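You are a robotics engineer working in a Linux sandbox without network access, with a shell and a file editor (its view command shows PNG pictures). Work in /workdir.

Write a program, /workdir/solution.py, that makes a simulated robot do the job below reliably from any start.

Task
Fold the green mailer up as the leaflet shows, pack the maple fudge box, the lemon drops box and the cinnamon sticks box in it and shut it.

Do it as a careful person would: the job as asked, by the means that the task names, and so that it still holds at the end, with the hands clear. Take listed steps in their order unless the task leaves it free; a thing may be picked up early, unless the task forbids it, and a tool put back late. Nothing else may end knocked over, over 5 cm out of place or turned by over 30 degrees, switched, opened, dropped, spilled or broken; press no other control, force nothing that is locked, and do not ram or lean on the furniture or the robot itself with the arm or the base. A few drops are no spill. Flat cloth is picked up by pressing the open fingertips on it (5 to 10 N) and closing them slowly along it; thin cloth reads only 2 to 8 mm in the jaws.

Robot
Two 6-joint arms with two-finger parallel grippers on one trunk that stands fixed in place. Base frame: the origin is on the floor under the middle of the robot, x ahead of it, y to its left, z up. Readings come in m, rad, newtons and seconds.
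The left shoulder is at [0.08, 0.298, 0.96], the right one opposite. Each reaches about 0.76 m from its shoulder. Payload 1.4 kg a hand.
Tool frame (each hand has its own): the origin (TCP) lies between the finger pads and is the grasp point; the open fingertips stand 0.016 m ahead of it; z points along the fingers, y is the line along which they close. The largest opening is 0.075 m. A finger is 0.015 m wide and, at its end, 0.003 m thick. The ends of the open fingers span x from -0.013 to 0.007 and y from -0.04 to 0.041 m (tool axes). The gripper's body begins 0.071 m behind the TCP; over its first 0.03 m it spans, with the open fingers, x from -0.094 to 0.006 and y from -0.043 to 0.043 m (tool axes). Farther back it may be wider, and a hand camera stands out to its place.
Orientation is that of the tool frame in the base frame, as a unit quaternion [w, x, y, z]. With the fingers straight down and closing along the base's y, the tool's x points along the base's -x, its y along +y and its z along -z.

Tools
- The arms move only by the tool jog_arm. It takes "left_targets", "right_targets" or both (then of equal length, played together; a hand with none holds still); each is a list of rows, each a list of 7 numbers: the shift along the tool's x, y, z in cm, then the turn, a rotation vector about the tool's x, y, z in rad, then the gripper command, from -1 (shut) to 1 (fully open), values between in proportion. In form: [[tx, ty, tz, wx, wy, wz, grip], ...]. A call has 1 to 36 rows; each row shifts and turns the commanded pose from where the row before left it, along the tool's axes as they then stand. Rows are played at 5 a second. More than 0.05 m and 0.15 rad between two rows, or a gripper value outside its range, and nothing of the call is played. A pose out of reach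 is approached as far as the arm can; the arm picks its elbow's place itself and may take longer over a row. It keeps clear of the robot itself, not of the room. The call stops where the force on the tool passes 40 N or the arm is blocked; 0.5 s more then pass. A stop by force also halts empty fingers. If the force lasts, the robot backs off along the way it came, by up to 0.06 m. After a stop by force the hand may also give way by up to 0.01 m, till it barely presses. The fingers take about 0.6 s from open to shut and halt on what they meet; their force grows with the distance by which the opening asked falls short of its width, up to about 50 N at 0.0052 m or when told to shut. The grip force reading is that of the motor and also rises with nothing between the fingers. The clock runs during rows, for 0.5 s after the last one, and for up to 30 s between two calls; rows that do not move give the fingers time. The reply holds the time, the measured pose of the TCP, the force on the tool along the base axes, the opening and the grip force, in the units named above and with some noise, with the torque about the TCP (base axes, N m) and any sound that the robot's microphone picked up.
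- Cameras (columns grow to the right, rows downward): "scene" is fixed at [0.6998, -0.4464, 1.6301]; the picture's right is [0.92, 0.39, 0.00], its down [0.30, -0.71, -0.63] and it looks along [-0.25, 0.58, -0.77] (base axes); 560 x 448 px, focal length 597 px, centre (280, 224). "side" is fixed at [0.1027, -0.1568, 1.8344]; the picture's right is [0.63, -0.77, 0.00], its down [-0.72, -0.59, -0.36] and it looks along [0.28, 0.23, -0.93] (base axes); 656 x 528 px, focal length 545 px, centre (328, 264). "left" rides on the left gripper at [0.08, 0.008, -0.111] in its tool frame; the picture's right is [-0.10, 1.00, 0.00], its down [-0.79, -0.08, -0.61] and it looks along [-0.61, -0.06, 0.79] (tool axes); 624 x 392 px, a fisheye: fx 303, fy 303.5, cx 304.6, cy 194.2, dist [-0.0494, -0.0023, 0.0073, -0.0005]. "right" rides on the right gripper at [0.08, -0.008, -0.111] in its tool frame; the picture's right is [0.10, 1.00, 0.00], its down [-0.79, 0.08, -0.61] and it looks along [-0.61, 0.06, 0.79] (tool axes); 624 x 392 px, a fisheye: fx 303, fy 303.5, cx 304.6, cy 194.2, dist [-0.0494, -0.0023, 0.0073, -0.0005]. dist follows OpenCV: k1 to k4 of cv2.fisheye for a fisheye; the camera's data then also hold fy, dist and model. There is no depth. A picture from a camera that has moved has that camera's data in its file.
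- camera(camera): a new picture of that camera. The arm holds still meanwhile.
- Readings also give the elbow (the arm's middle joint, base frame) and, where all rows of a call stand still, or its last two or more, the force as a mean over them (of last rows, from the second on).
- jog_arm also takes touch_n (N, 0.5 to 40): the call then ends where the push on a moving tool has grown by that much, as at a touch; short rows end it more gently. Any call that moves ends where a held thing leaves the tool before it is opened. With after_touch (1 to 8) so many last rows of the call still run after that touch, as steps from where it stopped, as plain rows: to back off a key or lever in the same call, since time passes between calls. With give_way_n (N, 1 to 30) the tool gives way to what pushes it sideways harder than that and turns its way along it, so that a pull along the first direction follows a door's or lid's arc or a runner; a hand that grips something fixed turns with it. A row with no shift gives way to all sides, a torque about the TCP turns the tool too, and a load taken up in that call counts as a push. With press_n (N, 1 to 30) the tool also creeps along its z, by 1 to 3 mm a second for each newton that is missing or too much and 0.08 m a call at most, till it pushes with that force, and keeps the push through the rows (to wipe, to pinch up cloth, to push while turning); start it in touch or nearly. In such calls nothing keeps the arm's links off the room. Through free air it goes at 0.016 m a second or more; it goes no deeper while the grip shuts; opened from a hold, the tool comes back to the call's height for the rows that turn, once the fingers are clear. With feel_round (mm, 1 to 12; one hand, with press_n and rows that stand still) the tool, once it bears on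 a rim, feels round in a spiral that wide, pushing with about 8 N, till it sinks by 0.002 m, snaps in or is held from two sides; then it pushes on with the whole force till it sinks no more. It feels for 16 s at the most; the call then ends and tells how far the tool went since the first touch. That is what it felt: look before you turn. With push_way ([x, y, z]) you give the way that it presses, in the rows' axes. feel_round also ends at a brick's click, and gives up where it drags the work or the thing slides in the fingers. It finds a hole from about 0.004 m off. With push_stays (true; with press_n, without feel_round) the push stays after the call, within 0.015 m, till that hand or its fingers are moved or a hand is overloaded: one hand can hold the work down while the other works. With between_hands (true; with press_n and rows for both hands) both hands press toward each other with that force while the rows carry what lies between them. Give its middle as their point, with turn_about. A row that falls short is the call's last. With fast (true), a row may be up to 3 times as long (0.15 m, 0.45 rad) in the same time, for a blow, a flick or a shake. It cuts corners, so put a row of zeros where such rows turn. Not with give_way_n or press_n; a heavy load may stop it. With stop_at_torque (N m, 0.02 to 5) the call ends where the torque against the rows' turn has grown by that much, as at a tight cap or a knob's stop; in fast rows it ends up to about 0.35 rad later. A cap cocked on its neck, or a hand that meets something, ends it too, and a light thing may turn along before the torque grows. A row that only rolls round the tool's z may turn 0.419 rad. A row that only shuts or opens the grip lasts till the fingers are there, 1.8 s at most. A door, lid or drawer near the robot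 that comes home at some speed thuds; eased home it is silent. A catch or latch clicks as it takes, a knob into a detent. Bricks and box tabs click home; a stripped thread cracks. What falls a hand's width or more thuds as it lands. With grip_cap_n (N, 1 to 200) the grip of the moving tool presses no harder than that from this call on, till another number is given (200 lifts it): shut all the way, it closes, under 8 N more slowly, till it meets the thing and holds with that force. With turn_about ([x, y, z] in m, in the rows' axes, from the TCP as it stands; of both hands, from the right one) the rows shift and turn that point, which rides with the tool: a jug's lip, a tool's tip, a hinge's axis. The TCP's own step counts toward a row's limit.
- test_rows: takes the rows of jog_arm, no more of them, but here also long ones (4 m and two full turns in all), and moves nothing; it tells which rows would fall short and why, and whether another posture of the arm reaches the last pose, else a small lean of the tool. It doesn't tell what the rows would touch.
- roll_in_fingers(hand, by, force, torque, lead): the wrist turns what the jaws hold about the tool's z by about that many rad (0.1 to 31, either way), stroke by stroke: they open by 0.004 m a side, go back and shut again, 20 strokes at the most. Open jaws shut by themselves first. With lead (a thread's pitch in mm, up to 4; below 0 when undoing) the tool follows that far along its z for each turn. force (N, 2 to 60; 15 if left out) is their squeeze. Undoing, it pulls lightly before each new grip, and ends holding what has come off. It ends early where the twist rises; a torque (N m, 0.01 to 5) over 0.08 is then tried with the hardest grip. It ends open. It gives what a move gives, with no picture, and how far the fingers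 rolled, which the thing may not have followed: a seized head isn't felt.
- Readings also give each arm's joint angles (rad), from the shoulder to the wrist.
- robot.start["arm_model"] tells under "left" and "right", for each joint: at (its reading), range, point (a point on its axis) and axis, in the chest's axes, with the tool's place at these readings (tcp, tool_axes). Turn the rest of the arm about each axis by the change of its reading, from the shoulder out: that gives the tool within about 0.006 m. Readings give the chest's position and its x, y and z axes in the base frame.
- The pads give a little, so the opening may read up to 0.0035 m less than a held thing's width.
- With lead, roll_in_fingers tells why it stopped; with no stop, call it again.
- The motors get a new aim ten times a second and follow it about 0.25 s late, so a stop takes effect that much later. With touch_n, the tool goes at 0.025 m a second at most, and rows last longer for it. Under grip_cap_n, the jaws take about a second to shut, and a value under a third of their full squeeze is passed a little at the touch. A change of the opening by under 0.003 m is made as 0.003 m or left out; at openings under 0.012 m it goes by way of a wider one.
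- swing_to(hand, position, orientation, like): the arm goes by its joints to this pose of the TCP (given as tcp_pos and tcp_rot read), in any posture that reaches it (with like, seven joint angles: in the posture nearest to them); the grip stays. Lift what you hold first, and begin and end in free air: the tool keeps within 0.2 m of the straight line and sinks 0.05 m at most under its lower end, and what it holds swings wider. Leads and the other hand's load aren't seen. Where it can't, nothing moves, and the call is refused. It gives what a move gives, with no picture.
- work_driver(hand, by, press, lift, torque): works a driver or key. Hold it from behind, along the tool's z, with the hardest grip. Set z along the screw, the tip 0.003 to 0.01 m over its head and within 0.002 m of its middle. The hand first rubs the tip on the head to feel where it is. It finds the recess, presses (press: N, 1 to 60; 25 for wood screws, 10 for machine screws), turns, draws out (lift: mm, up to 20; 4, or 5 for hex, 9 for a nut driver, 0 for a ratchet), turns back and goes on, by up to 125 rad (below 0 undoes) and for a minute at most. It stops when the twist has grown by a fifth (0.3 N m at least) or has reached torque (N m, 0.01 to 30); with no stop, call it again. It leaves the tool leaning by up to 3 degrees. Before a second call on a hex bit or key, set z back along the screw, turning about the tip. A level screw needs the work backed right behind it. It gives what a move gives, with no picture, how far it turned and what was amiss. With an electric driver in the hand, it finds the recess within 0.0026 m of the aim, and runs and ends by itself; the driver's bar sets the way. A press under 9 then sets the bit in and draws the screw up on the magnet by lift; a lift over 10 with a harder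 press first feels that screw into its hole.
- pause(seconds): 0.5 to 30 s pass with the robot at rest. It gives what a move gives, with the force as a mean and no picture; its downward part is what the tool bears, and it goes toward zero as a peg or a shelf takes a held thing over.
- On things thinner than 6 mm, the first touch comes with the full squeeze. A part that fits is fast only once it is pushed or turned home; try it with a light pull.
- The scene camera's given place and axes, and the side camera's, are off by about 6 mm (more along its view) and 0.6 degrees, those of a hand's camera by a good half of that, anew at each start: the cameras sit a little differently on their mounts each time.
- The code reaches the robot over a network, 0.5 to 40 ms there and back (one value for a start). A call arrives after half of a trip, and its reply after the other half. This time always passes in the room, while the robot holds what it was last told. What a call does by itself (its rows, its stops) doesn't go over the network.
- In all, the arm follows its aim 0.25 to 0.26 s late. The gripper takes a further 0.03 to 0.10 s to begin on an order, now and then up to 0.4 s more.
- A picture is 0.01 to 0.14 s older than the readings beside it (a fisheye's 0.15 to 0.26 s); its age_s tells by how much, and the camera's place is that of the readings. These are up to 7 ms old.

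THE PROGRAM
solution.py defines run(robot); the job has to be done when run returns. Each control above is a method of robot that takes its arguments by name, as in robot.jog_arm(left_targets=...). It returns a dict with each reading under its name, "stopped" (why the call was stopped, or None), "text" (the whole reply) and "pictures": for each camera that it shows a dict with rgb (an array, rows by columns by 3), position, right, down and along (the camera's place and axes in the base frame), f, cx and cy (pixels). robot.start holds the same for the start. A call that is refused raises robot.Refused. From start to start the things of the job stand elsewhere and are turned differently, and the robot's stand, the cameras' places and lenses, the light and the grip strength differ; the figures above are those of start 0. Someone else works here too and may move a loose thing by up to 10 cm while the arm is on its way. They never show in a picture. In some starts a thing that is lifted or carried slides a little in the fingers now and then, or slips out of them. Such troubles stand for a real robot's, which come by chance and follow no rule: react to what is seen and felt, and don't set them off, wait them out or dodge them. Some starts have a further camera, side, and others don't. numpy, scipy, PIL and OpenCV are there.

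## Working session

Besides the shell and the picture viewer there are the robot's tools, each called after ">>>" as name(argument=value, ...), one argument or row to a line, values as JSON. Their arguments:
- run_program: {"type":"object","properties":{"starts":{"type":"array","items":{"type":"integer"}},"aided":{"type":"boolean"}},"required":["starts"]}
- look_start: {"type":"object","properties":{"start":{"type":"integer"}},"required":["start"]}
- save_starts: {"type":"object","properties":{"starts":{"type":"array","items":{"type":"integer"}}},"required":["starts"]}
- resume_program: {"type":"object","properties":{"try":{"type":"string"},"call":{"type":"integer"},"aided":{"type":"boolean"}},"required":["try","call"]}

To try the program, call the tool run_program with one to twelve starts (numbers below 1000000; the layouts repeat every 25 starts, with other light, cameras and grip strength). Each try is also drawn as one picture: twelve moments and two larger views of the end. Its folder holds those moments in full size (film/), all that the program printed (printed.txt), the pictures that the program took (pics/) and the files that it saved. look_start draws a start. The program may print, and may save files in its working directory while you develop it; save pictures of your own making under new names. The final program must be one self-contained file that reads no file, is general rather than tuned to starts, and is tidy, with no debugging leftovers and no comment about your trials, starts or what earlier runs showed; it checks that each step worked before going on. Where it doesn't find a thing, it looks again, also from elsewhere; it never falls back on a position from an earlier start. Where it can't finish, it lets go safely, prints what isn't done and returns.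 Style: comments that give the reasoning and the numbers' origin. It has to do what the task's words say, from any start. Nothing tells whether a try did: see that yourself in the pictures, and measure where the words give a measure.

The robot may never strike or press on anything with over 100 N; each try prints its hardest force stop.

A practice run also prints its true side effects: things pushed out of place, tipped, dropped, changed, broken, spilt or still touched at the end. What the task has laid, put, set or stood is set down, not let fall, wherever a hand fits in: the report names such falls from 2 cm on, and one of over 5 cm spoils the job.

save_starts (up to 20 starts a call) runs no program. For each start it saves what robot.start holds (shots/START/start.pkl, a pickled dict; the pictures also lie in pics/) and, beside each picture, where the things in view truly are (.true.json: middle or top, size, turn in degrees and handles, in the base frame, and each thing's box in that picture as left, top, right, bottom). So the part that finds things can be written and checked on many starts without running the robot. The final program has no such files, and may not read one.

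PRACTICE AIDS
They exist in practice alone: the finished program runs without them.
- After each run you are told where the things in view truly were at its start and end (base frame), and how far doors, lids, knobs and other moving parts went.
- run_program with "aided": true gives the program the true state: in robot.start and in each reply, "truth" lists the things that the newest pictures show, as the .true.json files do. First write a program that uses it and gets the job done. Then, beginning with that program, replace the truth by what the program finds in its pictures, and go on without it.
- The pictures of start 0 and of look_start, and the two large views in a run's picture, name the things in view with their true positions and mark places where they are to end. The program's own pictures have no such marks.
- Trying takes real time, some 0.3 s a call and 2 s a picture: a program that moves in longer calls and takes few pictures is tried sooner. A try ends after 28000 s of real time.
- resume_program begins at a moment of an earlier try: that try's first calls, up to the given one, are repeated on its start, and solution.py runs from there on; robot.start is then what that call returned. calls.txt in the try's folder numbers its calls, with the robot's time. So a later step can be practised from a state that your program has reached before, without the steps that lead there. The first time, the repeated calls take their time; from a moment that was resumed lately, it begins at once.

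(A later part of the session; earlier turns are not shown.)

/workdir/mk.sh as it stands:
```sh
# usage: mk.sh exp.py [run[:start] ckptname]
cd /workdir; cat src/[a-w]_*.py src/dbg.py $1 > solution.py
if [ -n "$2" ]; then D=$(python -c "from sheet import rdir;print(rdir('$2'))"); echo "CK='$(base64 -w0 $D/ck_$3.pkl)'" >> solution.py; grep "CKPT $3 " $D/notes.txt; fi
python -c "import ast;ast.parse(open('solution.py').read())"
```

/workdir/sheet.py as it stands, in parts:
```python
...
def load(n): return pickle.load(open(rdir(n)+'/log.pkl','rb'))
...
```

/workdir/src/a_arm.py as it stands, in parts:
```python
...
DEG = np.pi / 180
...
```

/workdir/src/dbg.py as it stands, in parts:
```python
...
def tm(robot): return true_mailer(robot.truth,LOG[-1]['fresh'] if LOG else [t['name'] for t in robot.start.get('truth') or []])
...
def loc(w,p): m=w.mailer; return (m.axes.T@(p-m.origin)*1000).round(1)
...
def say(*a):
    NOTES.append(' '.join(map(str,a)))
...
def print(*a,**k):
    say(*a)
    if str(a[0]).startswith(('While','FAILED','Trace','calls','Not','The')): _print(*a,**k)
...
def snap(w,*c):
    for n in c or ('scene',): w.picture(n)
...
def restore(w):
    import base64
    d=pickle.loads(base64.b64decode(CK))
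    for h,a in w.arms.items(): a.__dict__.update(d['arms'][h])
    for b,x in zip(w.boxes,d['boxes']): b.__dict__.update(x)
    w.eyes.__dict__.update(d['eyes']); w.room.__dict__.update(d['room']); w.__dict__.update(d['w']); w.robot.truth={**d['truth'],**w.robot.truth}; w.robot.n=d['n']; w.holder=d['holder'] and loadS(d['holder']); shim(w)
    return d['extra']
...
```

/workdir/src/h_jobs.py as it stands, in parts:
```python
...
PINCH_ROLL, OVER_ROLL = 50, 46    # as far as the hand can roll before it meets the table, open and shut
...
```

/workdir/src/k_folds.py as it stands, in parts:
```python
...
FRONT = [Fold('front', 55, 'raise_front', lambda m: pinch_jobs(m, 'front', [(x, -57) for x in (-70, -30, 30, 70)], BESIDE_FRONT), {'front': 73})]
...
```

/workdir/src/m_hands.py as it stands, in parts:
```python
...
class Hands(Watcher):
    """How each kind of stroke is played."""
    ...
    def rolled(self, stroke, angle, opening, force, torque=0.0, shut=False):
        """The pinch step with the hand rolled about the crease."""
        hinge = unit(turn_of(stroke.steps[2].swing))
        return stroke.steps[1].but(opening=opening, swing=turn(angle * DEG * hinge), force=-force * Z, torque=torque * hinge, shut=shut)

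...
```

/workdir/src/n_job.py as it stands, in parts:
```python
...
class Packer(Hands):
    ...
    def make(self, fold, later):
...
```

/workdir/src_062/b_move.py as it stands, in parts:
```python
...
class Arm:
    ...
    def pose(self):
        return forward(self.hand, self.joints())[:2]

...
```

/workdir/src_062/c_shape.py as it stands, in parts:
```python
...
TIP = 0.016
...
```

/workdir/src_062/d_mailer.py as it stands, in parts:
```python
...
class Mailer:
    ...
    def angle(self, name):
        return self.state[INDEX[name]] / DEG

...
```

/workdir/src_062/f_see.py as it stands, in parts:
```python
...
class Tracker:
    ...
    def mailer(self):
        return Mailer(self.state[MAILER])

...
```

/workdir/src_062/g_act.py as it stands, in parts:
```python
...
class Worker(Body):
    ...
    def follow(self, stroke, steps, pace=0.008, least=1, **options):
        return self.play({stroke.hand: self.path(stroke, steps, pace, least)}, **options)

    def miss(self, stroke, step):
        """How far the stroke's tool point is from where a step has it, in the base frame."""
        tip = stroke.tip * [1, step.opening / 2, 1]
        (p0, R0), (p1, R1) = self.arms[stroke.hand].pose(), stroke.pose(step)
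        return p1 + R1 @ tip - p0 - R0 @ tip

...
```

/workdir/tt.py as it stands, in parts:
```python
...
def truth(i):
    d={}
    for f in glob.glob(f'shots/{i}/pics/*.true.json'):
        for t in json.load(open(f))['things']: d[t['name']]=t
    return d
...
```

```bash
cd /workdir && cat > x_p.py <<'E'
def roll(self, stroke, press=18):
    width = self.arms[stroke.hand].width; A=self.arms[stroke.hand]
    stroke.shift = -self.miss(stroke, self.rolled(stroke, 0, width, 0))
    arc = [self.rolled(stroke, a, width, np.interp(a, [8, 28], [press, 10]), 0.1, True) for a in np.r_[np.arange(2, 16, 2), np.linspace(16, PINCH_ROLL, 10)]]
    for k,e in ((0,4),(4,8),*((k,k+1) for k in range(8,17))):
        self.follow(stroke,arc[k:e]); t=tm(self.robot); p,R=A.pose(); s=-np.sign(R[:,1]@t.axes[:,1])
        tip=lambda g:(self.mailer.axes.T@(p+R@[0,g*s*A.width/2,TIP]-self.mailer.origin)*1000).round(1)
        say(self.robot.n,'in',tip(-1),'out',tip(1),'w',round(A.width*1000,1),'g',self.reply[stroke.hand+'_grip_force'],'F',(t.axes.T@A.load).round(0),'roll',round(np.arcsin(s*R[2,1])/DEG,1),[float(round(t.angle(n),1)) for n in('front',)],'tilt',self.robot.truth['green mailer']['tilt'],loc(self,t.origin)[:2])
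        if k in(4,12): snap(self,stroke.hand)
        if A.width<width-0.02: break
    snap(self,stroke.hand); raise SystemExit
Hands.roll=roll
def main(w):
    restore(w)
    try: w.make(FRONT[0],[])
    except SystemExit: pass
E
sh mk.sh x_p.py 63:28 F0
```

```text
CKPT F0 call 37 clock 73.5 wall 68
```

>>> resume_program(
  try="063_start28",
  call=37,
  aided=true,
)

```text
start 28: the program ran to its end; ended at 101 s after 21 calls; force stops 0; side effects: none; picture: runs/064_start28/film.png
truly, at the start (base frame, m): green mailer middle [0.318, 0.235, 0.751], turned -44.0 degrees; maple fudge box middle [0.511, -0.098, 0.774], turned -45.0 degrees; green mailer inside top [0.321, 0.238, 0.753], turned -44.0 degrees; lemon drops box middle [0.573, -0.035, 0.774], turned -45.0 degrees; cinnamon sticks box middle [0.635, 0.027, 0.774], turned -45.0 degrees; green mailer back wall middle [0.382, 0.301, 0.751], turned to -0.0 degrees (shut 90.0, open 0.0); green mailer front wall middle [0.254, 0.169, 0.751], turned to 0.0 degrees (shut 90.0, open 0.0); green mailer left outer wall middle [0.225, 0.325, 0.751], turned to -0.0 degrees (shut 90.0, open 0.0); green mailer left back ear middle [0.298, 0.38, 0.751], turned to 0.0 degrees (shut 90.0, open 0.0); green mailer right outer wall middle [0.411, 0.145, 0.751], turned to -0.0 degrees (shut 90.0, open 0.0); green mailer left front ear middle [0.172, 0.25, 0.751], turned to -0.0 degrees (shut 90.0, open 0.0); green mailer right back ear middle [0.464, 0.22, 0.751], turned to 0.0 degrees (shut 90.0, open 0.0); green mailer right front ear middle [0.338, 0.09, 0.751], turned to -0.0 degrees (shut 90.0, open 0.0); green mailer left wall top middle [0.197, 0.352, 0.751], turned to 0.0 degrees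 (shut 90.0, open 0.0); green mailer right wall top middle [0.439, 0.118, 0.751], turned to 0.0 degrees (shut 90.0, open 0.0); green mailer lid middle [0.445, 0.366, 0.751], turned to -0.0 degrees (shut 90.0, open 0.0)
truly, at the end (base frame, m): green mailer middle [0.316, 0.231, 0.752], turned -44.0 degrees; maple fudge box middle [0.511, -0.098, 0.774], turned -45.0 degrees; green mailer inside top [0.318, 0.234, 0.753], turned -44.0 degrees; lemon drops box middle [0.573, -0.035, 0.774], turned -45.0 degrees; cinnamon sticks box middle [0.635, 0.027, 0.774], turned -45.0 degrees; green mailer front wall middle [0.252, 0.166, 0.755], turned to 5.8 degrees (shut 90.0, open 0.0); green mailer right front ear middle [0.335, 0.086, 0.755], turned to 0.1 degrees (shut 90.0, open 0.0); green mailer right outer wall middle [0.408, 0.141, 0.752], turned to 0.0 degrees (shut 90.0, open 0.0); green mailer left front ear middle [0.17, 0.247, 0.755], turned to 0.0 degrees (shut 90.0, open 0.0); green mailer right wall top middle [0.436, 0.114, 0.752], turned to 0.0 degrees (shut 90.0, open 0.0); green mailer back wall middle [0.38, 0.297, 0.752], turned to -0.0 degrees (shut 90.0, open 0.0); green mailer left outer wall middle [0.223, 0.321, 0.752], turned to 0.0 degrees (shut 90.0, open 0.0); green mailer right back ear middle [0.461, 0.216, 0.752], turned to 0.0 degrees (shut 90.0, open 0.0); green mailer right inner wall middle [0.463, 0.088, 0.752], turned to 0.0 degrees (shut 90.0, open 0.0); green mailer left wall top middle [0.195, 0.348, 0.752], turned to -0.0 degrees (shut 90.0, open 0.0); green mailer left back ear middle [0.296, 0.377, 0.752], turned to 0.0 degrees (shut 90.0, open 0.0)
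truly, parts that move: green mailer back wall turns from 90 (shut) to 0 (open) degrees: -0 at the start, -0.1 to -0 on the way, -0 at the end; green mailer front wall turns from 90 (shut) to 0 (open) degrees: 0 at the start, 0 to 27.8 on the way, 5.8 at the end; green mailer left outer wall turns from 90 (shut) to 0 (open) degrees: -0 at the start, -0 to 0.2 on the way, 0 at the end; green mailer left back ear turns from 90 (shut) to 0 (open) degrees: 0 at the start, 0 to 0 on the way, 0 at the end; green mailer right outer wall turns from 90 (shut) to 0 (open) degrees: -0 at the start, -0 to 0.1 on the way, 0 at the end; green mailer left front ear turns from 90 (shut) to 0 (open) degrees: -0 at the start, -0 to -0 on the way, 0 at the end; green mailer right back ear turns from 90 (shut) to 0 (open) degrees: 0 at the start, 0 to 0 on the way, 0 at the end; green mailer right front ear turns from 90 (shut) to 0 (open) degrees: -0 at the start, -0 to 0.1 on the way, 0.1 at the end
calls 58 wall 53 cpu 2
```

```bash
cd /workdir && cat runs/064*/notes.txt; cat sheet.py
```

```text
--- front raise_front left 2
  45 touch: off [-1 2 2] w 75.1 F [0 -1 7]  moved [6 5 0]
felt 0.4
49 in [31.8 -55.9 2.2] out [31.9 -127.2 9.6] w 71.6 g 9.6 F [-2 -3 19] roll 5.9 [8.1] tilt 0 [6.2 3.5]
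50 in [31.9 -55.3 2.6] out [31.9 -124.7 19.3] w 71.3 g 8.4 F [-2 -3 15] roll 13.6 [16.2] tilt 0 [6.2 3.5]
52 in [31.9 -55 2.8] out [31.9 -123.1 24] w 71.3 g 6.9 F [-2 -5 14] roll 17.3 [20.1] tilt 0 [6.2 3.5]
53 in [31.7 -54.8 2.9] out [31.7 -121.3 28.2] w 71.1 g 6.2 F [-3 -3 14] roll 20.8 [23.9] tilt 0 [6.2 3.5]
54 in [31.5 -54.9 3.2] out [31.6 -119.3 32.7] w 70.8 g 5.2 F [-1 -3 12] roll 24.6 [27.8] tilt 0 [6.2 3.5]
55 in [32.1 -60.5 4.1] out [31.7 -107.7 30.2] w 53.9 g 0.1 F [-2 -2 9] roll 28.9 [5.7] tilt 0 [6.2 3.5]
56 in [32.2 -64.4 4.6] out [31.7 -98.9 26] w 40.6 g 0.0 F [-4 -2 9] roll 31.8 [5.8] tilt 0 [7.5 0.6]
calls 58 wall 53 cpu 2
import pickle,sys,numpy as np,cv2,glob
def rdir(n):
    a,*b=str(n).split(':'); return glob.glob(f'/workdir/runs/{int(a):03d}_start{b[0] if b else "*"}')[0]
def load(n): return pickle.load(open(rdir(n)+'/log.pkl','rb'))
def sheet(ims,cols,out,w=624,h=392):
    ims=[cv2.resize(i,(w,h),interpolation=cv2.INTER_AREA) if i.shape[:2]!=(h,w) else i for i in ims]
    ims+=[np.zeros_like(ims[0])]*(-len(ims)%cols)
    cv2.imwrite(out,np.vstack([np.hstack(ims[r:r+cols]) for r in range(0,len(ims),cols)])[...,::-1])
if __name__=='__main__':
    L=[l for l in load(sys.argv[1]) if l['pic'] is not None]; print([(k,l['kw']['camera']) for k,l in enumerate(L)])
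    idx=list(map(int,sys.argv[2:])) or range(len(L))
    sheet([cv2.putText(L[i]['pic']['rgb'].copy(),f"{i}:{L[i]['n']}",(4,20),0,0.6,(255,255,0),2) for i in idx],3 if len(idx)>4 else 2,'v/s.png')
```

```bash
cd /workdir && sed -i 's/np.interp(a, \[8, 28\], \[press, 10\])/np.interp(a, [20, 50], [press, 12])/; s/self.follow(stroke,arc\[k:e\]);/self.follow(stroke,arc[k:e],grip_cap_n=13 if k else 9);/' x_p.py && sh mk.sh x_p.py 63:28 F0
```

```text
CKPT F0 call 37 clock 73.5 wall 68
```

>>> resume_program(
  try="063_start28",
  call=37,
  aided=true,
)

```text
start 28: the program ran to its end; ended at 100 s after 18 calls; force stops 0; side effects: gift mailer front is still touched; picture: runs/065_start28/film.png
truly, at the start (base frame, m): green mailer middle [0.318, 0.235, 0.751], turned -44.0 degrees; maple fudge box middle [0.511, -0.098, 0.774], turned -45.0 degrees; green mailer inside top [0.321, 0.238, 0.753], turned -44.0 degrees; lemon drops box middle [0.573, -0.035, 0.774], turned -45.0 degrees; cinnamon sticks box middle [0.635, 0.027, 0.774], turned -45.0 degrees; green mailer back wall middle [0.382, 0.301, 0.751], turned to -0.0 degrees (shut 90.0, open 0.0); green mailer front wall middle [0.254, 0.169, 0.751], turned to 0.0 degrees (shut 90.0, open 0.0); green mailer left outer wall middle [0.225, 0.325, 0.751], turned to -0.0 degrees (shut 90.0, open 0.0); green mailer left back ear middle [0.298, 0.38, 0.751], turned to 0.0 degrees (shut 90.0, open 0.0); green mailer right outer wall middle [0.411, 0.145, 0.751], turned to -0.0 degrees (shut 90.0, open 0.0); green mailer left front ear middle [0.172, 0.25, 0.751], turned to -0.0 degrees (shut 90.0, open 0.0); green mailer right back ear middle [0.464, 0.22, 0.751], turned to 0.0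 degrees (shut 90.0, open 0.0); green mailer right front ear middle [0.338, 0.09, 0.751], turned to -0.0 degrees (shut 90.0, open 0.0); green mailer left wall top middle [0.197, 0.352, 0.751], turned to 0.0 degrees (shut 90.0, open 0.0); green mailer right wall top middle [0.439, 0.118, 0.751], turned to 0.0 degrees (shut 90.0, open 0.0); green mailer lid middle [0.445, 0.366, 0.751], turned to -0.0 degrees (shut 90.0, open 0.0)
truly, at the end (base frame, m): green mailer middle [0.316, 0.232, 0.752], turned -44.0 degrees; maple fudge box middle [0.511, -0.098, 0.774], turned -45.0 degrees; green mailer inside top [0.319, 0.234, 0.753], turned -44.0 degrees; lemon drops box middle [0.573, -0.035, 0.774], turned -45.0 degrees; cinnamon sticks box middle [0.635, 0.027, 0.774], turned -45.0 degrees; green mailer front wall middle [0.252, 0.166, 0.754], turned to 4.0 degrees (shut 90.0, open 0.0); green mailer right front ear middle [0.335, 0.086, 0.754], turned to 0.0 degrees (shut 90.0, open 0.0); green mailer right outer wall middle [0.408, 0.141, 0.752], turned to 0.0 degrees (shut 90.0, open 0.0); green mailer left front ear middle [0.171, 0.247, 0.754], turned to 0.0 degrees (shut 90.0, open 0.0); green mailer right wall top middle [0.436, 0.114, 0.752], turned to -0.0 degrees (shut 90.0, open 0.0); green mailer back wall middle [0.381, 0.298, 0.752], turned to -0.1 degrees (shut 90.0, open 0.0); green mailer left outer wall middle [0.224, 0.322, 0.752], turned to 0.1 degrees (shut 90.0, open 0.0); green mailer right back ear middle [0.462, 0.216, 0.752], turned to 0.5 degrees (shut 90.0, open 0.0); green mailer right inner wall middle [0.464, 0.088, 0.752], turned to -0.0 degrees (shut 90.0, open 0.0); green mailer left wall top middle [0.196, 0.349, 0.752], turned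 to -0.0 degrees (shut 90.0, open 0.0); green mailer left back ear middle [0.297, 0.377, 0.752], turned to 0.0 degrees (shut 90.0, open 0.0)
truly, parts that move: green mailer back wall turns from 90 (shut) to 0 (open) degrees: -0 at the start, -0.1 to -0 on the way, -0.1 at the end; green mailer front wall turns from 90 (shut) to 0 (open) degrees: 0 at the start, 0 to 24 on the way, 4 at the end; green mailer left outer wall turns from 90 (shut) to 0 (open) degrees: -0 at the start, -0 to 0.1 on the way, 0.1 at the end; green mailer left back ear turns from 90 (shut) to 0 (open) degrees: 0 at the start, 0 to 0 on the way, 0 at the end; green mailer right outer wall turns from 90 (shut) to 0 (open) degrees: -0 at the start, -0 to 0.1 on the way, 0 at the end; green mailer left front ear turns from 90 (shut) to 0 (open) degrees: -0 at the start, -0 to -0 on the way, 0 at the end; green mailer right back ear turns from 90 (shut) to 0 (open) degrees: 0 at the start, 0 to 0.5 on the way, 0.5 at the end; green mailer right front ear turns from 90 (shut) to 0 (open) degrees: -0 at the start, -0 to -0 on the way, 0 at the end
calls 55 wall 26 cpu 1
```

```bash
cd /workdir && cat runs/065*/notes.txt; sed -n '/CKPT A2/,$p' runs/063_start25/notes.txt | cut -c1-150 | head -50;  sed -n '/CKPT F0/,/CKPT Fr/p' runs/063_start25/notes.txt | cut -c1-150 | tail -12
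```

```text
--- front raise_front left 2
  45 touch: off [-2 1 1] w 75.1 F [0 -1 7]  moved [6 5 0]
felt 0.6
49 in [30.8 -57 1.9] out [30.6 -127.8 9.1] w 71.1 g 11.0 F [-2 -4 18] roll 5.8 [8.1] tilt 0 [6.2 3.3]
50 in [30.7 -56.5 2.1] out [30.3 -125.2 19] w 70.8 g 9.6 F [-2 -4 19] roll 13.9 [16.5] tilt 0 [6.2 3.3]
52 in [30.7 -56.2 2.2] out [30.3 -123.5 23.1] w 70.5 g 8.7 F [-2 -3 19] roll 17.3 [20.1] tilt 0 [6.2 3.3]
53 in [30.6 -55.9 2.3] out [30.2 -121.7 27.6] w 70.5 g 8.5 F [-2 -3 18] roll 21.0 [24.0] tilt 0 [6.2 3.3]
54 in [31.4 -62.4 2.8] out [31 -106.8 23.5] w 49.0 g 0.1 F [-2 -1 13] roll 24.9 [4.0] tilt 0 [6.9 1.2]
calls 55 wall 26 cpu 1
CKPT A2 call 152 clock 280.1 wall 327
--- back pinch_ear left 9
   look 155 left 1  [-4 0 -1] [-11 0 1] 
   look 158 left 1  [1 1 0] [-11 0 1] 
  161 touch: off [1 0 0] w 74.9 F [1 0 4]  moved [3 10 -1]
  lag left 83 [0 0.12 0.05 0.04 -0.05 0.03]
felt 0.1
  164 shut: off [3 1 -4] w 68.3 F [0 1 22]  moved [4 12 0]
  165 rolled: off [3 1 -2] w 67.9 F [1 5 16] back=7 beR=6 moved [4 12 0]
  166 rolled: off [4 3 -2] w 63.2 F [2 5 12] back=14 beR=9 moved [4 12 0]
  167 rolled: off [4 -2 -3] w 63.2 F [-1 0 14] back=47 moved [4 10 0]
   174 see0 524/540 ['back 19'] [-12 1 1]  | back=18 beR=-0 TILT19
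CKPT A3 call 174 clock 313.8 wall 354
relocate [('left', 0.298, 0.217, -75)]
   look 177 left 1  [1 -1 1] [-12 1 0] 
  182 hold: off [0 -2 0] w 69.8 F [-1 0 14]  moved [3 7 0]
  185 slid: off [3 4 2] rot [8 -1 0] w 69.8 F [1 6 7]  moved [10 -39 0]
   190 see0 543/567 [] [-12 0 0]  |  TILT17
relocate [('left', 0.292, 0.212, -75)]
   look 193 left 1  [0 0 1] [-12 0 0] 
  198 hold: off [2 -4 0] w 69.8 F [0 2 14]  moved [3 8 0]
  201 slid: off [2 5 2] rot [7 -1 0] w 69.8 F [2 6 6]  moved [5 -7 0]
   206 see0 553/575 [] [-11 0 1]  |  TILT17
relocate [('left', 0.289, 0.211, -74)]
   look 209 left 1  [1 1 1] [-11 0 0] 
  215 hold: off [0 0 1] w 69.8 F [0 -1 11]  moved [3 9 0]
  218 slid: off [1 4 3] rot [6 1 0] w 69.8 F [0 7 8]  moved [4 -3 0]
   223 see0 548/568 [] [-12 0 1]  |  TILT18
relocate [('left', 0.283, 0.214, -73)]
   look 226 left 1  [2 2 1] [-11 0 0] 
  231 hold: off [2 -3 1] w 69.8 F [0 3 15]  moved [3 8 0]
  236 slid: off [0 2 4] rot [6 -2 1] w 69.8 F [1 6 7]  moved [0 4 0]
   241 see0 550/566 [] [-12 0 0]  |  TILT18
relocate [('left', 0.28, 0.216, -73)]
   look 244 left 1  [1 2 0] [-12 0 0] 
  249 hold: off [2 -3 0] w 69.8 F [0 4 11]  moved [3 8 0]
  250 slid: off [4 3 1] w 69.8 F [2 4 7]  moved [3 8 0]
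   255 see0 528/553 [] [-12 0 0]  |  TILT17
relocate [('left', 0.28, 0.216, -73)]
   look 258 left 1  [1 2 1] [-12 0 1] 
  262 hold: off [3 -4 1] w 69.8 F [-1 4 14]  moved [3 8 -1]
  263 slid: off [5 3 2] w 69.8 F [1 5 7]  moved [3 8 -1]
   268 see0 535/551 [] [-12 -1 1]  |  TILT17
FAILED the back does not stay folded
calls 268 wall 518 cpu 106
  64 shut: off [1 -10 0] w 58.9 F [0 -4 15] front=30 feL=0 moved [9 -2 -1]
  65 rolled: off [3 -7 0] w 58.1 F [-4 -2 13] front=38 moved [9 -2 -1]
  66 rolled: off [3 -7 1] w 57.7 F [-3 -1 11] front=46 feL=-1 moved [9 -2 -1]
  67 rolled: off [3 -4 0] w 55.8 F [-2 -2 12] front=81 feL=-4 moved [11 -2 0]
  lag left 14 [-0.02 0.01 0.03 -0.04 -0.03 0.02]
Stopped: stopped in row 11 (left hand): the held thing left the tool; the comma
  74 shut: off [7 -11 0] w 25.7 F [-3 -5 14] front=65 feL=-12 moved [13 -4 -1]
  75 rolled: off [9 -7 0] w 18.3 F [-2 2 9] front=79 feL=-0 moved [14 -6 -1]
  76 rolled: off [8 -3 -2] w 2.7 F [-2 -1 12] front=99 moved [14 -10 -1]
While folding the front: the edge has slipped out of the pinch.
   81 see0 401/416 ['front 55'] [-11 -1 1]  | front=53
CKPT Fr call 81 clock 150.1 wall 161
```

```bash
cd /workdir && for s in 25 26 29 30 33 42 45 48; do echo "== $s"; grep -E "roll_strip|shut: off.* w (1[0-9]|2[0-9]|[0-9])\.|down[0-9]+ clicks|\['outer" runs/063_start$s/notes.txt | sed -E 's/moved.*//; s/Ft \[[^]]*\]//; s/rot \[[^]]*\]//; s/(fe|be)[LR][=~][-0-9]+ ?//g; s/(front|back|lid|wing.)[=~][-0-9]+ ?//g' | cut -c1-110 | head -34; done | head -150
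```

```text
== 25
  74 shut: off [7 -11 0] w 25.7 F [-3 -5 14] 
== 26
--- outer L roll_strip left 0
  482 shut: off [-1 2 2] w 8.7 F [1 5 -3]  topL=72 innerL=108 
  487 down15 clicks 2 g 22.1: off [-3 -3 -3] w 9.3 F [1 -6 27]  topL=81 innerL=100 
   494 see0 409/499 ['outer L 88'] [4 -6 -1]  | 
--- outer R roll_strip right 3
  611 shut: off [-4 -1 2] w 18.3 F [4 -3 3]  topR=85 innerR=82 
  615 shut: off [-2 3 4] w 15.0 F [-2 4 6]  topR=76 innerR=94 
  619 shut: off [2 3 3] w 8.7 F [-1 1 7]  topR=72 innerR=108 
  621 down6 clicks 2 g 32.8: off [1 -1 -7] w 8.7 F [8 -4 -2]  topR=81 innerR=100 
   628 see0 229/304 ['outer R 90'] [3 -5 -1] innerR:98>109 | 
== 29
--- outer L roll_strip left 7
  510 shut: off [-1 3 2] w 8.7 F [1 -1 1]  innerL=106 outerR=-2 topR=2 
  517 down21 clicks 2 g 23.4: off [-2 -3 -4] w 9.1 F [-2 -4 31]  topL=81 innerL=100 topR=0 
   524 see0 492/605 ['outer L 90'] [-3 4 0]  | 
--- outer R roll_strip right 5
  661 shut: off [5 -1 -5]  w 12.2 F [-3 0 -2]  topR=49 innerR=126 
  665 shut: off [5 -1 -5]  w 12.3 F [-1 0 -2]   
  669 shut: off [5 1 -5]  w 12.5 F [-1 -1 -1]   
  673 shut: off [6 0 -5]  w 12.5 F [1 -2 0]   
  677 shut: off [7 -1 -6]  w 12.5 F [0 0 -1]   
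  681 shut: off [7 -1 -6]  w 12.5 F [0 -1 -2]   
  685 shut: off [7 -2 -5]  w 12.7 F [-1 0 0]   
  689 shut: off [7 -1 -5]  w 12.7 F [0 -1 -1]   
   699 see0 310/354 ['outer R 51'] [-2 6 0] innerR:75>86 | outerR=52 topR=27 innerR=75
--- outer R roll_strip right 10
  720 shut: off [9 2 -14]  w 11.6 F [-8 4 -9]  
  730 down27 clicks 0 g 17.4: off [9 -5 -27]  w 14.1 F [13 0 28]  topR=55 innerR=121 
  736 shut: off [7 -3 -4]  w 12.0 F [1 -4 0] topR=50 innerR=125 
  740 shut: off [9 -3 -5]  w 12.0 F [1 -3 -2]   
  744 shut: off [8 -2 -4]  w 12.7 F [-1 -5 -1]  
  748 shut: off [9 -1 -5]  w 12.5 F [0 -3 -1]   
  752 shut: off [8 -1 -6]  w 12.5 F [0 -5 0]   
  756 shut: off [10 -3 -7]  w 12.5 F [-1 -3 0]  topL=82 innerL=98 
  760 shut: off [9 -2 -6]  w 12.0 F [-1 0 -4]  
   770 see0 304/363 ['outer R 51'] [0 6 0] innerL:97>101 innerR:75>88 | outerR=52 topR=30 innerR=75
--- outer R roll_strip right 10
  793 shut: off [8 -4 -21]  w 11.0 F [-5 0 0] outerR=90 topR=54 innerR=123 
  803 down27 clicks 0 g 17.5: off [-2 -4 -20] w 15.8 F [12 -8 17]  topL=84 innerL=96 topR=51 
  807 shut: off [3 -2 -2] w 12.7 F [-3 -1 -1] topR=48 innerR=126 
  811 shut: off [4 0 -3] w 12.5 F [0 -2 0]  
  815 shut: off [4 -2 -2] w 12.5 F [1 -1 0]  
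  819 shut: off [4 -2 -2] w 12.9 F [-3 -3 -1]  
  823 shut: off [4 -3 -2] w 13.1 F [-2 -2 0]  
  827 shut: off [5 -2 -4] w 12.5 F [-1 -3 0]  
== 30
--- outer L roll_strip left 4
  497 shut: off [5 4 3] w 17.7 F [-1 2 0]  innerL=80 
  501 shut: off [1 3 3] w 8.7 F [1 5 -2]  topL=70 innerL=110 outerR=-2 innerR=6 
  506 down15 clicks 2 g 9.0: off [-3 1 -5] w 9.3 F [1 0 15]  topL=80 innerL=100 outerR=0 innerR=4 
   513 see0 333/427 ['outer L 89'] [-1 -2 0] innerR:5>0 | 
--- outer R roll_strip right 7
  630 shut: off [3 2 -4] w 8.1 F [2 -2 -3]  topR=57 innerR=123 
  640 down27 clicks 0 g 17.6: off [3 0 -14] w 9.0 F [4 0 26]  topR=61 innerR=119 
  646 shut: off [3 -1 0] w 8.4 F [4 -4 2]  topR=57 innerR=122 
  656 down27 clicks 0 g 11.7: off [3 -1 -28] w 9.3 F [5 -1 21]  topR=61 innerR=119 
  660 shut: off [3 -2 -6] w 8.4 F [6 -6 -1]  topR=58 innerR=122 
  670 down27 clicks 0 g 16.3: off [3 -3 -16] w 9.3 F [5 -2 24]  topR=61 innerR=119 
   677 see0 324/384 ['outer R 52'] [-1 -1 0]  | outerR=52 topR=35 innerR=76
--- outer R roll_strip right 10
  701 shut: off [13 -1 -7]  w 11.4 F [-1 -2 0]  topR=53 
  711 down27 clicks 0 g 15.8: off [5 -2 -25] w 15.6 F [12 -4 28]  topR=57 innerR=117 
  717 shut: off [7 -1 -3] w 12.6 F [2 -3 0] topL=84 innerL=96 topR=51 innerR=124 
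  721 shut: off [7 -2 -5] w 13.2 F [-1 -2 -3]   
  725 shut: off [9 -3 -7]  w 12.9 F [0 -4 -5]   
  729 shut: off [8 -2 -10]  w 12.9 F [-3 -1 -4]  topL=86 innerL=94 
  733 shut: off [9 -3 -11]  w 12.9 F [-1 -2 -4]   
  737 shut: off [9 -4 -10]  w 12.9 F [-1 -3 -4]  topL=89 innerL=92 
  741 shut: off [9 -2 -9]  w 12.9 F [0 -2 -5]   
   751 see0 238/319 ['outer R 52'] [-3 2 -1] innerL:88>101 innerR:76>63 | topL=92 innerL=88 outerR=52 topR=35 
--- outer R roll_strip right 10
  774 shut: off [8 -2 -9]  w 12.0 F [-5 -1 -4] topR=51 innerR=125 
  778 shut: off [8 -4 -3]  w 12.0 F [-6 4 2] topR=49 
  782 shut: off [7 -4 -4] w 12.6 F [0 0 -3]  
  786 shut: off [6 -4 -5]  w 12.3 F [0 0 -3]  
  790 shut: off [7 -4 -4] w 12.6 F [0 -2 -3] topL=94 innerL=86 
  794 shut: off [6 -3 -5] w 12.9 F [-1 0 -4]  
  798 shut: off [6 -2 -2]  w 12.0 F [0 0 3] innerR=126 
  802 shut: off [6 -3 -3] w 12.9 F [-3 3 1]  topR=47 
   812 see0 269/346 ['outer R 49'] [-1 0 0] innerL:86>101 innerR:76>52 | outerR=52 topR=22 innerR=76
== 33
--- outer L roll_strip left 7
  492 shut: off [-2 2 2] w 8.2 F [2 4 -3]  topL=56 innerL=124 
  502 down27 clicks 0 g 17.4: off [-3 1 -23] w 9.4 F [-1 -3 26]  topL=61 innerL=119 
  506 shut: off [-1 -1 4] w 8.2 F [1 3 -2]  topL=57 innerL=123 
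  516 down27 clicks 0 g 16.7: off [-2 3 -25] w 9.4 F [-3 -2 25]  topL=62 innerL=118 
  520 shut: off [-1 -1 3] w 8.2 F [0 3 -1] topL=57 innerL=122 outerR=-2 topR=2 
  530 down24 clicks 0 g 21.9: off [-1 2 -15] w 8.6 F [0 -1 2] topL=64 innerL=116 outerR=-0 topR=-0 
   537 see0 373/498 ['outer L 51'] [-1 -2 -1] innerL:74>63 | outerL=52 topL=36 innerL=74
--- outer L roll_strip left 12
  560 shut: off [-2 -1 -1] w 8.2 F [3 0 1]  topL=58 
  570 down24 clicks 0 g 21.6: off [-1 0 -16] w 8.6 F [0 -1 3] topL=64 innerL=115 
  574 shut: off [-1 -1 -2] w 8.2 F [2 5 0]  topL=58 innerL=122 outerR=-3 topR=3 
  584 down27 clicks 0 g 22.6: off [0 -2 -26] w 9.4 F [-1 -7 33]  topL=65 innerL=115 outerR=-0 topR=-0 
  591 shut: off [-1 -3 0] w 8.2 F [2 -1 0]  topL=58 innerL=122 outerR=-2 topR=2 
  601 down27 clicks 0 g 24.0: off [-1 -2 -27] w 9.4 F [-3 -7 35]  topL=64 innerL=116 outerR=-0 topR=-0 
   608 see0 273/490 NO ['outer L 50'] [-3 -4 0] innerL:73>64 beR:-42>-33 | outerL=52 topL=36 innerL=73
   613 see1 307/385 ['outer L 51'] [-1 -1 -1] innerL:73>63 beR:-42>-38 | 
--- outer L roll_strip left 12
  636 shut: off [-3 0 -1] w 8.2 F [0 -1 -1]  topL=58 topR=2 
  646 down24 clicks 0 g 21.9: off [-1 0 -14] w 9.0 F [0 0 2] topL=70 innerL=110 topR=-0 
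  650 shut: off [-1 -1 -1] w 8.2 F [1 -1 0]  topL=58 innerL=121 outerR=-2 topR=3 
  660 down27 clicks 0 g 22.9: off [-2 -3 -24] w 9.4 F [-1 -5 33]  topL=66 innerL=114 outerR=-0 topR=-0 
  667 shut: off [-2 -4 0] w 8.2 F [0 1 0]  topL=59 innerL=121 
  676 down21 clicks 0 g 25.2: off [-1 -3 -6] w 9.0 F [1 -1 3] topL=70 innerL=110 
   683 see0 435/538 ['outer L 51'] [0 -2 -1] innerL:74>67 | outerL=52 topL=40 innerL=74
--- outer L roll_strip left 12
  706 shut: off [-2 1 -2] w 8.2 F [3 1 1]  topL=58 
  716 down24 clicks 0 g 22.3: off [0 1 -14] w 9.0 F [-1 -2 3] topL=69 innerL=111 
  720 shut: off [-1 0 -2] w 8.6 F [0 2 -1]  topL=59 innerL=120 outerR=-2 topR=3 
  730 down27 clicks 0 g 21.4: off [-2 0 -24] w 9.4 F [-1 -5 30]  topL=68 innerL=112 outerR=-0 topR=-0 
  737 shut: off [-2 -1 -1] w 8.2 F [2 3 -6]  topL=59 innerL=121 outerR=-2 topR=3 
  748 down27 clicks 0 g 23.3: off [0 -1 -14] w 9.0 F [-1 -1 1] topL=73 innerL=107 outerR=-0 topR=-0 
   755 see0 444/549 ['outer L 51'] [-1 -2 -1] innerL:74>68 | outerL=52 topL=41 innerL=74
--- outer L roll_strip left 12
== 42
--- outer L roll_strip left 7
  468 shut: off [-3 2 4] w 8.6 F [0 5 -1]  outerL=90 topL=70 innerL=110 outerR=-1 
  473 down15 clicks 2 g 14.2: off [-4 -2 -2] w 9.1 F [-2 -4 18]  topL=80 innerL=100 
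   480 see0 356/505 ?? ['outer L 89'] [-10 11 1] innerR:5>1 | 
   483 see1 300/409 ?? ['outer L 89'] [-10 12 1] innerR:5>-0 | 
   486 see2 335/435 ['outer L 89'] [-9 12 1] innerR:5>-0 | 
--- outer R roll_strip right 3
  610 shut: off [3 0 -1] w 8.4 F [-4 3 -1]  topR=57 innerR=122 
  620 down27 clicks 0 g 14.2: off [2 0 -24] w 9.6 F [7 -5 21]  topR=60 innerR=119 
  624 shut: off [1 2 1] w 8.4 F [-2 2 -1]  topR=58 innerR=122 
  634 down27 clicks 0 g 11.9: off [1 1 -26] w 9.4 F [7 -3 17]  topR=60 innerR=119 
  638 shut: off [-1 0 -2] w 8.4 F [9 -8 0] topR=58 innerR=122 
  648 down27 clicks 0 g 13.6: off [0 2 -24] w 8.9 F [4 -2 18]  topR=61 innerR=119 
   655 see0 280/361 ['outer R 52'] [-9 12 1] innerR:77>65 | outerR=52 topR=35 innerR=77
--- outer R roll_strip right 11
  678 shut: off [1 1 -1] w 8.4 F [7 -8 0] topR=57 innerR=122 
  688 down27 clicks 0 g 16.0: off [3 0 -14] w 9.4 F [5 -6 23]  topR=61 innerR=119 
  692 shut: off [-1 1 2] w 8.2 F [8 -7 0] topR=57 innerR=122 
  702 down27 clicks 0 g 21.9: off [3 -1 -11] w 8.9 F [9 -11 30]  topR=61 innerR=119 
  708 shut: off [1 1 2] w 8.4 F [6 -6 0]  topR=57 innerR=122 
  718 down27 clicks 0 g 16.6: off [2 4 -19] w 9.4 F [6 -6 23]  topR=61 innerR=119 
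   725 see0 239/320 ['outer R 52'] [-9 13 1] innerR:77>65 | outerR=52 topR=35 innerR=77
--- outer R roll_strip right 11
  748 shut: off [1 -1 -1] w 8.2 F [-8 4 0]  topR=57 innerR=122 
  758 down27 clicks 0 g 21.5: off [3 -2 -11] w 8.9 F [1 -4 24]  topR=60 innerR=119 
  762 shut: off [-1 1 -1] w 8.4 F [3 -2 -2]  topR=58 innerR=122 
  772 down27 clicks 0 g 16.7: off [2 -1 -11] w 9.6 F [4 -6 25]  topR=61 innerR=119 
  779 shut: off [0 -1 -2] w 8.4 F [7 -7 -1]  topL=82 innerL=98 topR=57 innerR=122 
  789 down27 clicks 0 g 22.5: off [3 -2 -9] w 8.6 F [5 -7 25]  topR=60 innerR=119 
   796 see0 287/367 ['outer R 52'] [-9 12 1] innerR:77>65 | outerR=52 topR=35 innerR=77
--- outer R roll_strip right 11
```

```bash
cd /workdir && cat > t25.py <<'E'
import glob,re,pickle,sys
for d in sorted(glob.glob('runs/0%s_*'%sys.argv[1])):
    L={l['n']:l for l in pickle.load(open(d+'/log.pkl','rb'))}; on=False; seen=set()
    for line in open(d+'/notes.txt'):
        if line.startswith('---'):
            on='roll_strip' in line and (line[10] not in seen or len(sys.argv)>2); sd={'L':'left','R':'right'}.get(line[10])
            if on: seen.add(line[10]); print('\n'+d[9:],line[10],end=' ')
        m=re.match(r'\s+(\d+) (arc|shut): off \[(.*?)\]',line)
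        if on and m:
            t=L[int(m[1])]['truth']; x,y,z=map(float,m[3].split())
            print('/'.join(f"{t.get(f'green mailer {sd} {n}',{}).get('now',0):.0f}" for n in('outer wall','wall top','inner wall'))+(f'({x*(1 if sd=="right" else -1):.0f},{z:.0f})' if max(abs(x),abs(z))>5 else ''),end=' ')
            if m[2]=='shut': on=False
print()
E
python t25.py 63; python t25.py 60;python t25.py 59
```

```text
start26 L 0/-0/15 0/2/22(7,1) 0/6/34(6,2) 8/10/37(-8,5) 12/10/39 59/7/29 86/6/26 90/11/36(7,1) 90/30/44(7,0) 90/55/42 90/75/41(-8,3) 88/88/45(-6,2) 88/89/56(-8,3) 89/91/72(-6,0) 89/82/87 90/72/108 
start26 R 0/-0/12 0/-0/15(11,-8) 1/7/30 13/8/29 24/12/36 60/8/30(-6,4) 86/5/22 90/10/28(13,-3) 90/34/36(15,0) 90/64/34(-11,2) 90/85/35(-8,2) 89/98/43 89/98/53(-9,0) 89/98/64(-12,-1) 89/88/77 90/85/82 
start29 L -0/0/14 -0/3/23 0/7/34 8/8/35(-6,0) 13/10/37 61/6/28 86/5/26 90/12/36(8,-1) 90/30/44(11,0) 90/59/41 90/68/53 88/85/52(-7,-1) 88/85/59(-10,2) 89/85/80(-6,-1) 90/73/100 90/74/106 
start29 R -1/-1/8(8,-3) -0/0/15(8,-3) 5/7/27 14/8/28(-9,1) 23/13/38 43/15/56(-9,1) 68/13/59(-10,1) 75/12/70 83/12/77(-6,0) 90/11/89(-10,2) 90/10/114(-7,1) 86/10/123(-13,3) 88/9/128(-22,5) 90/10/141(-15,2) 90/40/130 90/49/126 
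start30 L 0/-0/14 0/4/23(6,0) 4/8/32 9/8/32 23/12/39 52/14/44 84/6/29 90/11/36(9,-1) 90/35/42(8,0) 90/57/41 90/79/40(-6,3) 89/92/42 89/98/48(-8,2) 89/98/61(-10,2) 89/88/78 89/87/80 
start30 R 0/-1/12 -0/0/17(10,-5) 1/7/29 12/9/32(-7,0) 24/13/39 48/13/52 73/13/54(-7,3) 81/13/68 87/13/78 90/12/99 90/10/118 88/10/127(-6,0) 90/9/138(-11,-1) 90/13/140(-17,-2) 90/42/129 90/57/123 
start33 L 0/-1/14 -0/2/21(9,2) 1/8/36 9/8/34(-6,5) 16/13/45 48/14/50 75/11/45(-5,6) 86/12/49 90/14/59 90/13/87 90/10/110 89/10/122(-6,2) 88/9/131(-11,2) 90/10/141(-13,2) 90/36/132 90/56/124 
start33 R -0/0/8(7,-4) -0/0/8(15,-12) 1/8/28(-6,-6) 16/8/28(-16,3) 24/12/35(-6,-4) 58/9/28(-8,2) 86/5/21(-10,-1) 90/11/28 90/32/36(8,-2) 90/68/35(-18,-5) 90/84/34(-16,1) 88/96/38(-13,0) 89/98/54(-14,-2) 89/98/64(-17,-3) 90/84/82(-7,-2) 90/73/107 
start42 L 1/-0/15 1/2/21(9,1) 1/8/35 10/9/35 21/13/43 54/11/42 82/8/34 90/11/38(8,-1) 90/25/45(9,3) 90/52/44 90/71/44 90/84/45(-6,3) 88/88/58(-6,1) 89/88/73(-6,1) 89/79/91 90/70/110 
start42 R 0/-1/12 0/-1/13(12,-10) 2/8/32 13/8/31(-7,2) 24/12/39 49/14/52(-7,3) 72/13/55(-8,5) 80/13/69 83/13/82 90/11/101 89/9/120 88/9/130(-7,1) 90/12/140(-10,-2) 90/13/140(-19,0) 90/46/128 90/57/122 
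start45 L 0/-1/14 -0/3/22(6,-2) 1/8/35 10/9/35 20/13/43 54/11/42 84/6/29 90/11/37(7,-1) 90/34/45(8,0) 90/61/42 90/81/42 88/91/45(-7,0) 89/98/51(-8,1) 89/98/64(-10,1) 89/88/78(-6,1) 89/86/80(-6,2) 
start45 R 0/-1/7(6,-4) 0/-0/11(14,-8) 2/8/28 16/8/27(-12,2) 27/11/32 59/10/29(-9,4) 86/5/19 90/12/29(7,-3) 90/41/35(6,-1) 90/62/32(-15,4) 90/83/33(-12,2) 89/98/37(-9,-1) 89/98/52(-11,-1) 89/98/64(-14,-3) 89/75/97 90/70/110 
start48 L -0/0/14(8,2) -0/3/22(8,2) 1/9/36 10/9/34 14/10/36 60/7/28 86/5/25 90/11/34(6,2) 90/26/43 90/55/41 90/76/41 88/89/42(-6,3) 89/92/52(-9,3) 89/98/60(-9,2) 89/89/77 89/83/85 
start48 R 0/-1/8(4,-6) 0/-1/8(12,-12) -0/4/24(7,-5) 13/9/30(-15,-1) 23/11/34 58/9/29(-11,2) 84/4/19(-6,-4) 90/9/25(6,-4) 90/28/35(9,1) 90/68/33(-19,0) 89/88/34(-15,0) 89/98/39(-11,0) 89/98/61(-10,-2) 89/98/64(-18,-2) 90/71/103(-8,-2) 90/69/111(-6,-1) 

start0 L 0/0/14 0/2/21(11,1) 5/7/31 8/7/32 12/10/39 58/8/31 86/6/28 90/12/38 90/24/48 90/47/50 90/68/49(-6,2) 87/79/56 88/81/65(-8,1) 89/81/79(-9,-1) 90/71/109 90/71/109 
start0 R -0/-0/11 0/-0/14(14,-6) 0/7/31 11/8/32(-6,1) 23/11/36 53/11/36 87/7/27 90/12/36(8,-1) 90/28/43(10,3) 90/63/39 90/85/37(-7,2) 89/94/40(-6,4) 89/98/55(-8,-3) 89/98/64(-12,-3) 90/71/104 90/71/109 
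start17 L 0/-1/14 0/3/22(8,2) 2/8/34 8/10/35(-6,3) 13/11/37 59/7/29 88/6/26 90/13/38(6,2) 90/29/43(7,1) 90/54/41 90/73/40(-6,4) 90/86/42(-6,3) 89/93/50(-6,2) 89/98/58(-8,2) 89/83/84 89/82/86 
start17 R 0/-2/9(7,-4) 0/-3/9(16,-11) 2/7/32(-9,1) 14/7/30(-10,5) 19/11/39 38/14/55 59/13/68 63/13/82 62/13/97(10,-2) 76/12/102 79/9/110(-5,14) 84/9/110(-17,21) 87/8/115(-29,23) 90/18/138(-17,6) 90/47/126 90/57/122(0,-6) 
start23 L 0/-0/14 0/2/21(9,0) 3/7/33 8/8/33 11/10/38 54/5/25 88/4/24 90/11/37 90/21/50 90/42/51 90/65/50 87/79/52 88/80/63(-8,3) 88/78/79(-9,3) 90/69/111 
start8 L 1/-1/13 1/1/19(12,1) 1/8/35 9/8/33(-6,3) 13/10/37 58/8/31 87/7/29 90/12/38(6,2) 90/25/45(6,3) 90/53/42 90/75/41 89/90/42(-6,2) 89/93/52(-8,2) 89/98/60(-9,1) 89/88/77 89/87/79 
start8 R -0/-0/13 0/-1/12(14,-9) -0/7/32 12/8/31 24/11/36 53/10/36 84/7/28 90/10/34(7,0) 90/24/44(7,3) 90/54/42 90/79/39(-9,1) 89/91/42(-8,2) 89/98/54(-9,-2) 89/98/64(-12,-2) 89/86/80 90/84/82 
```

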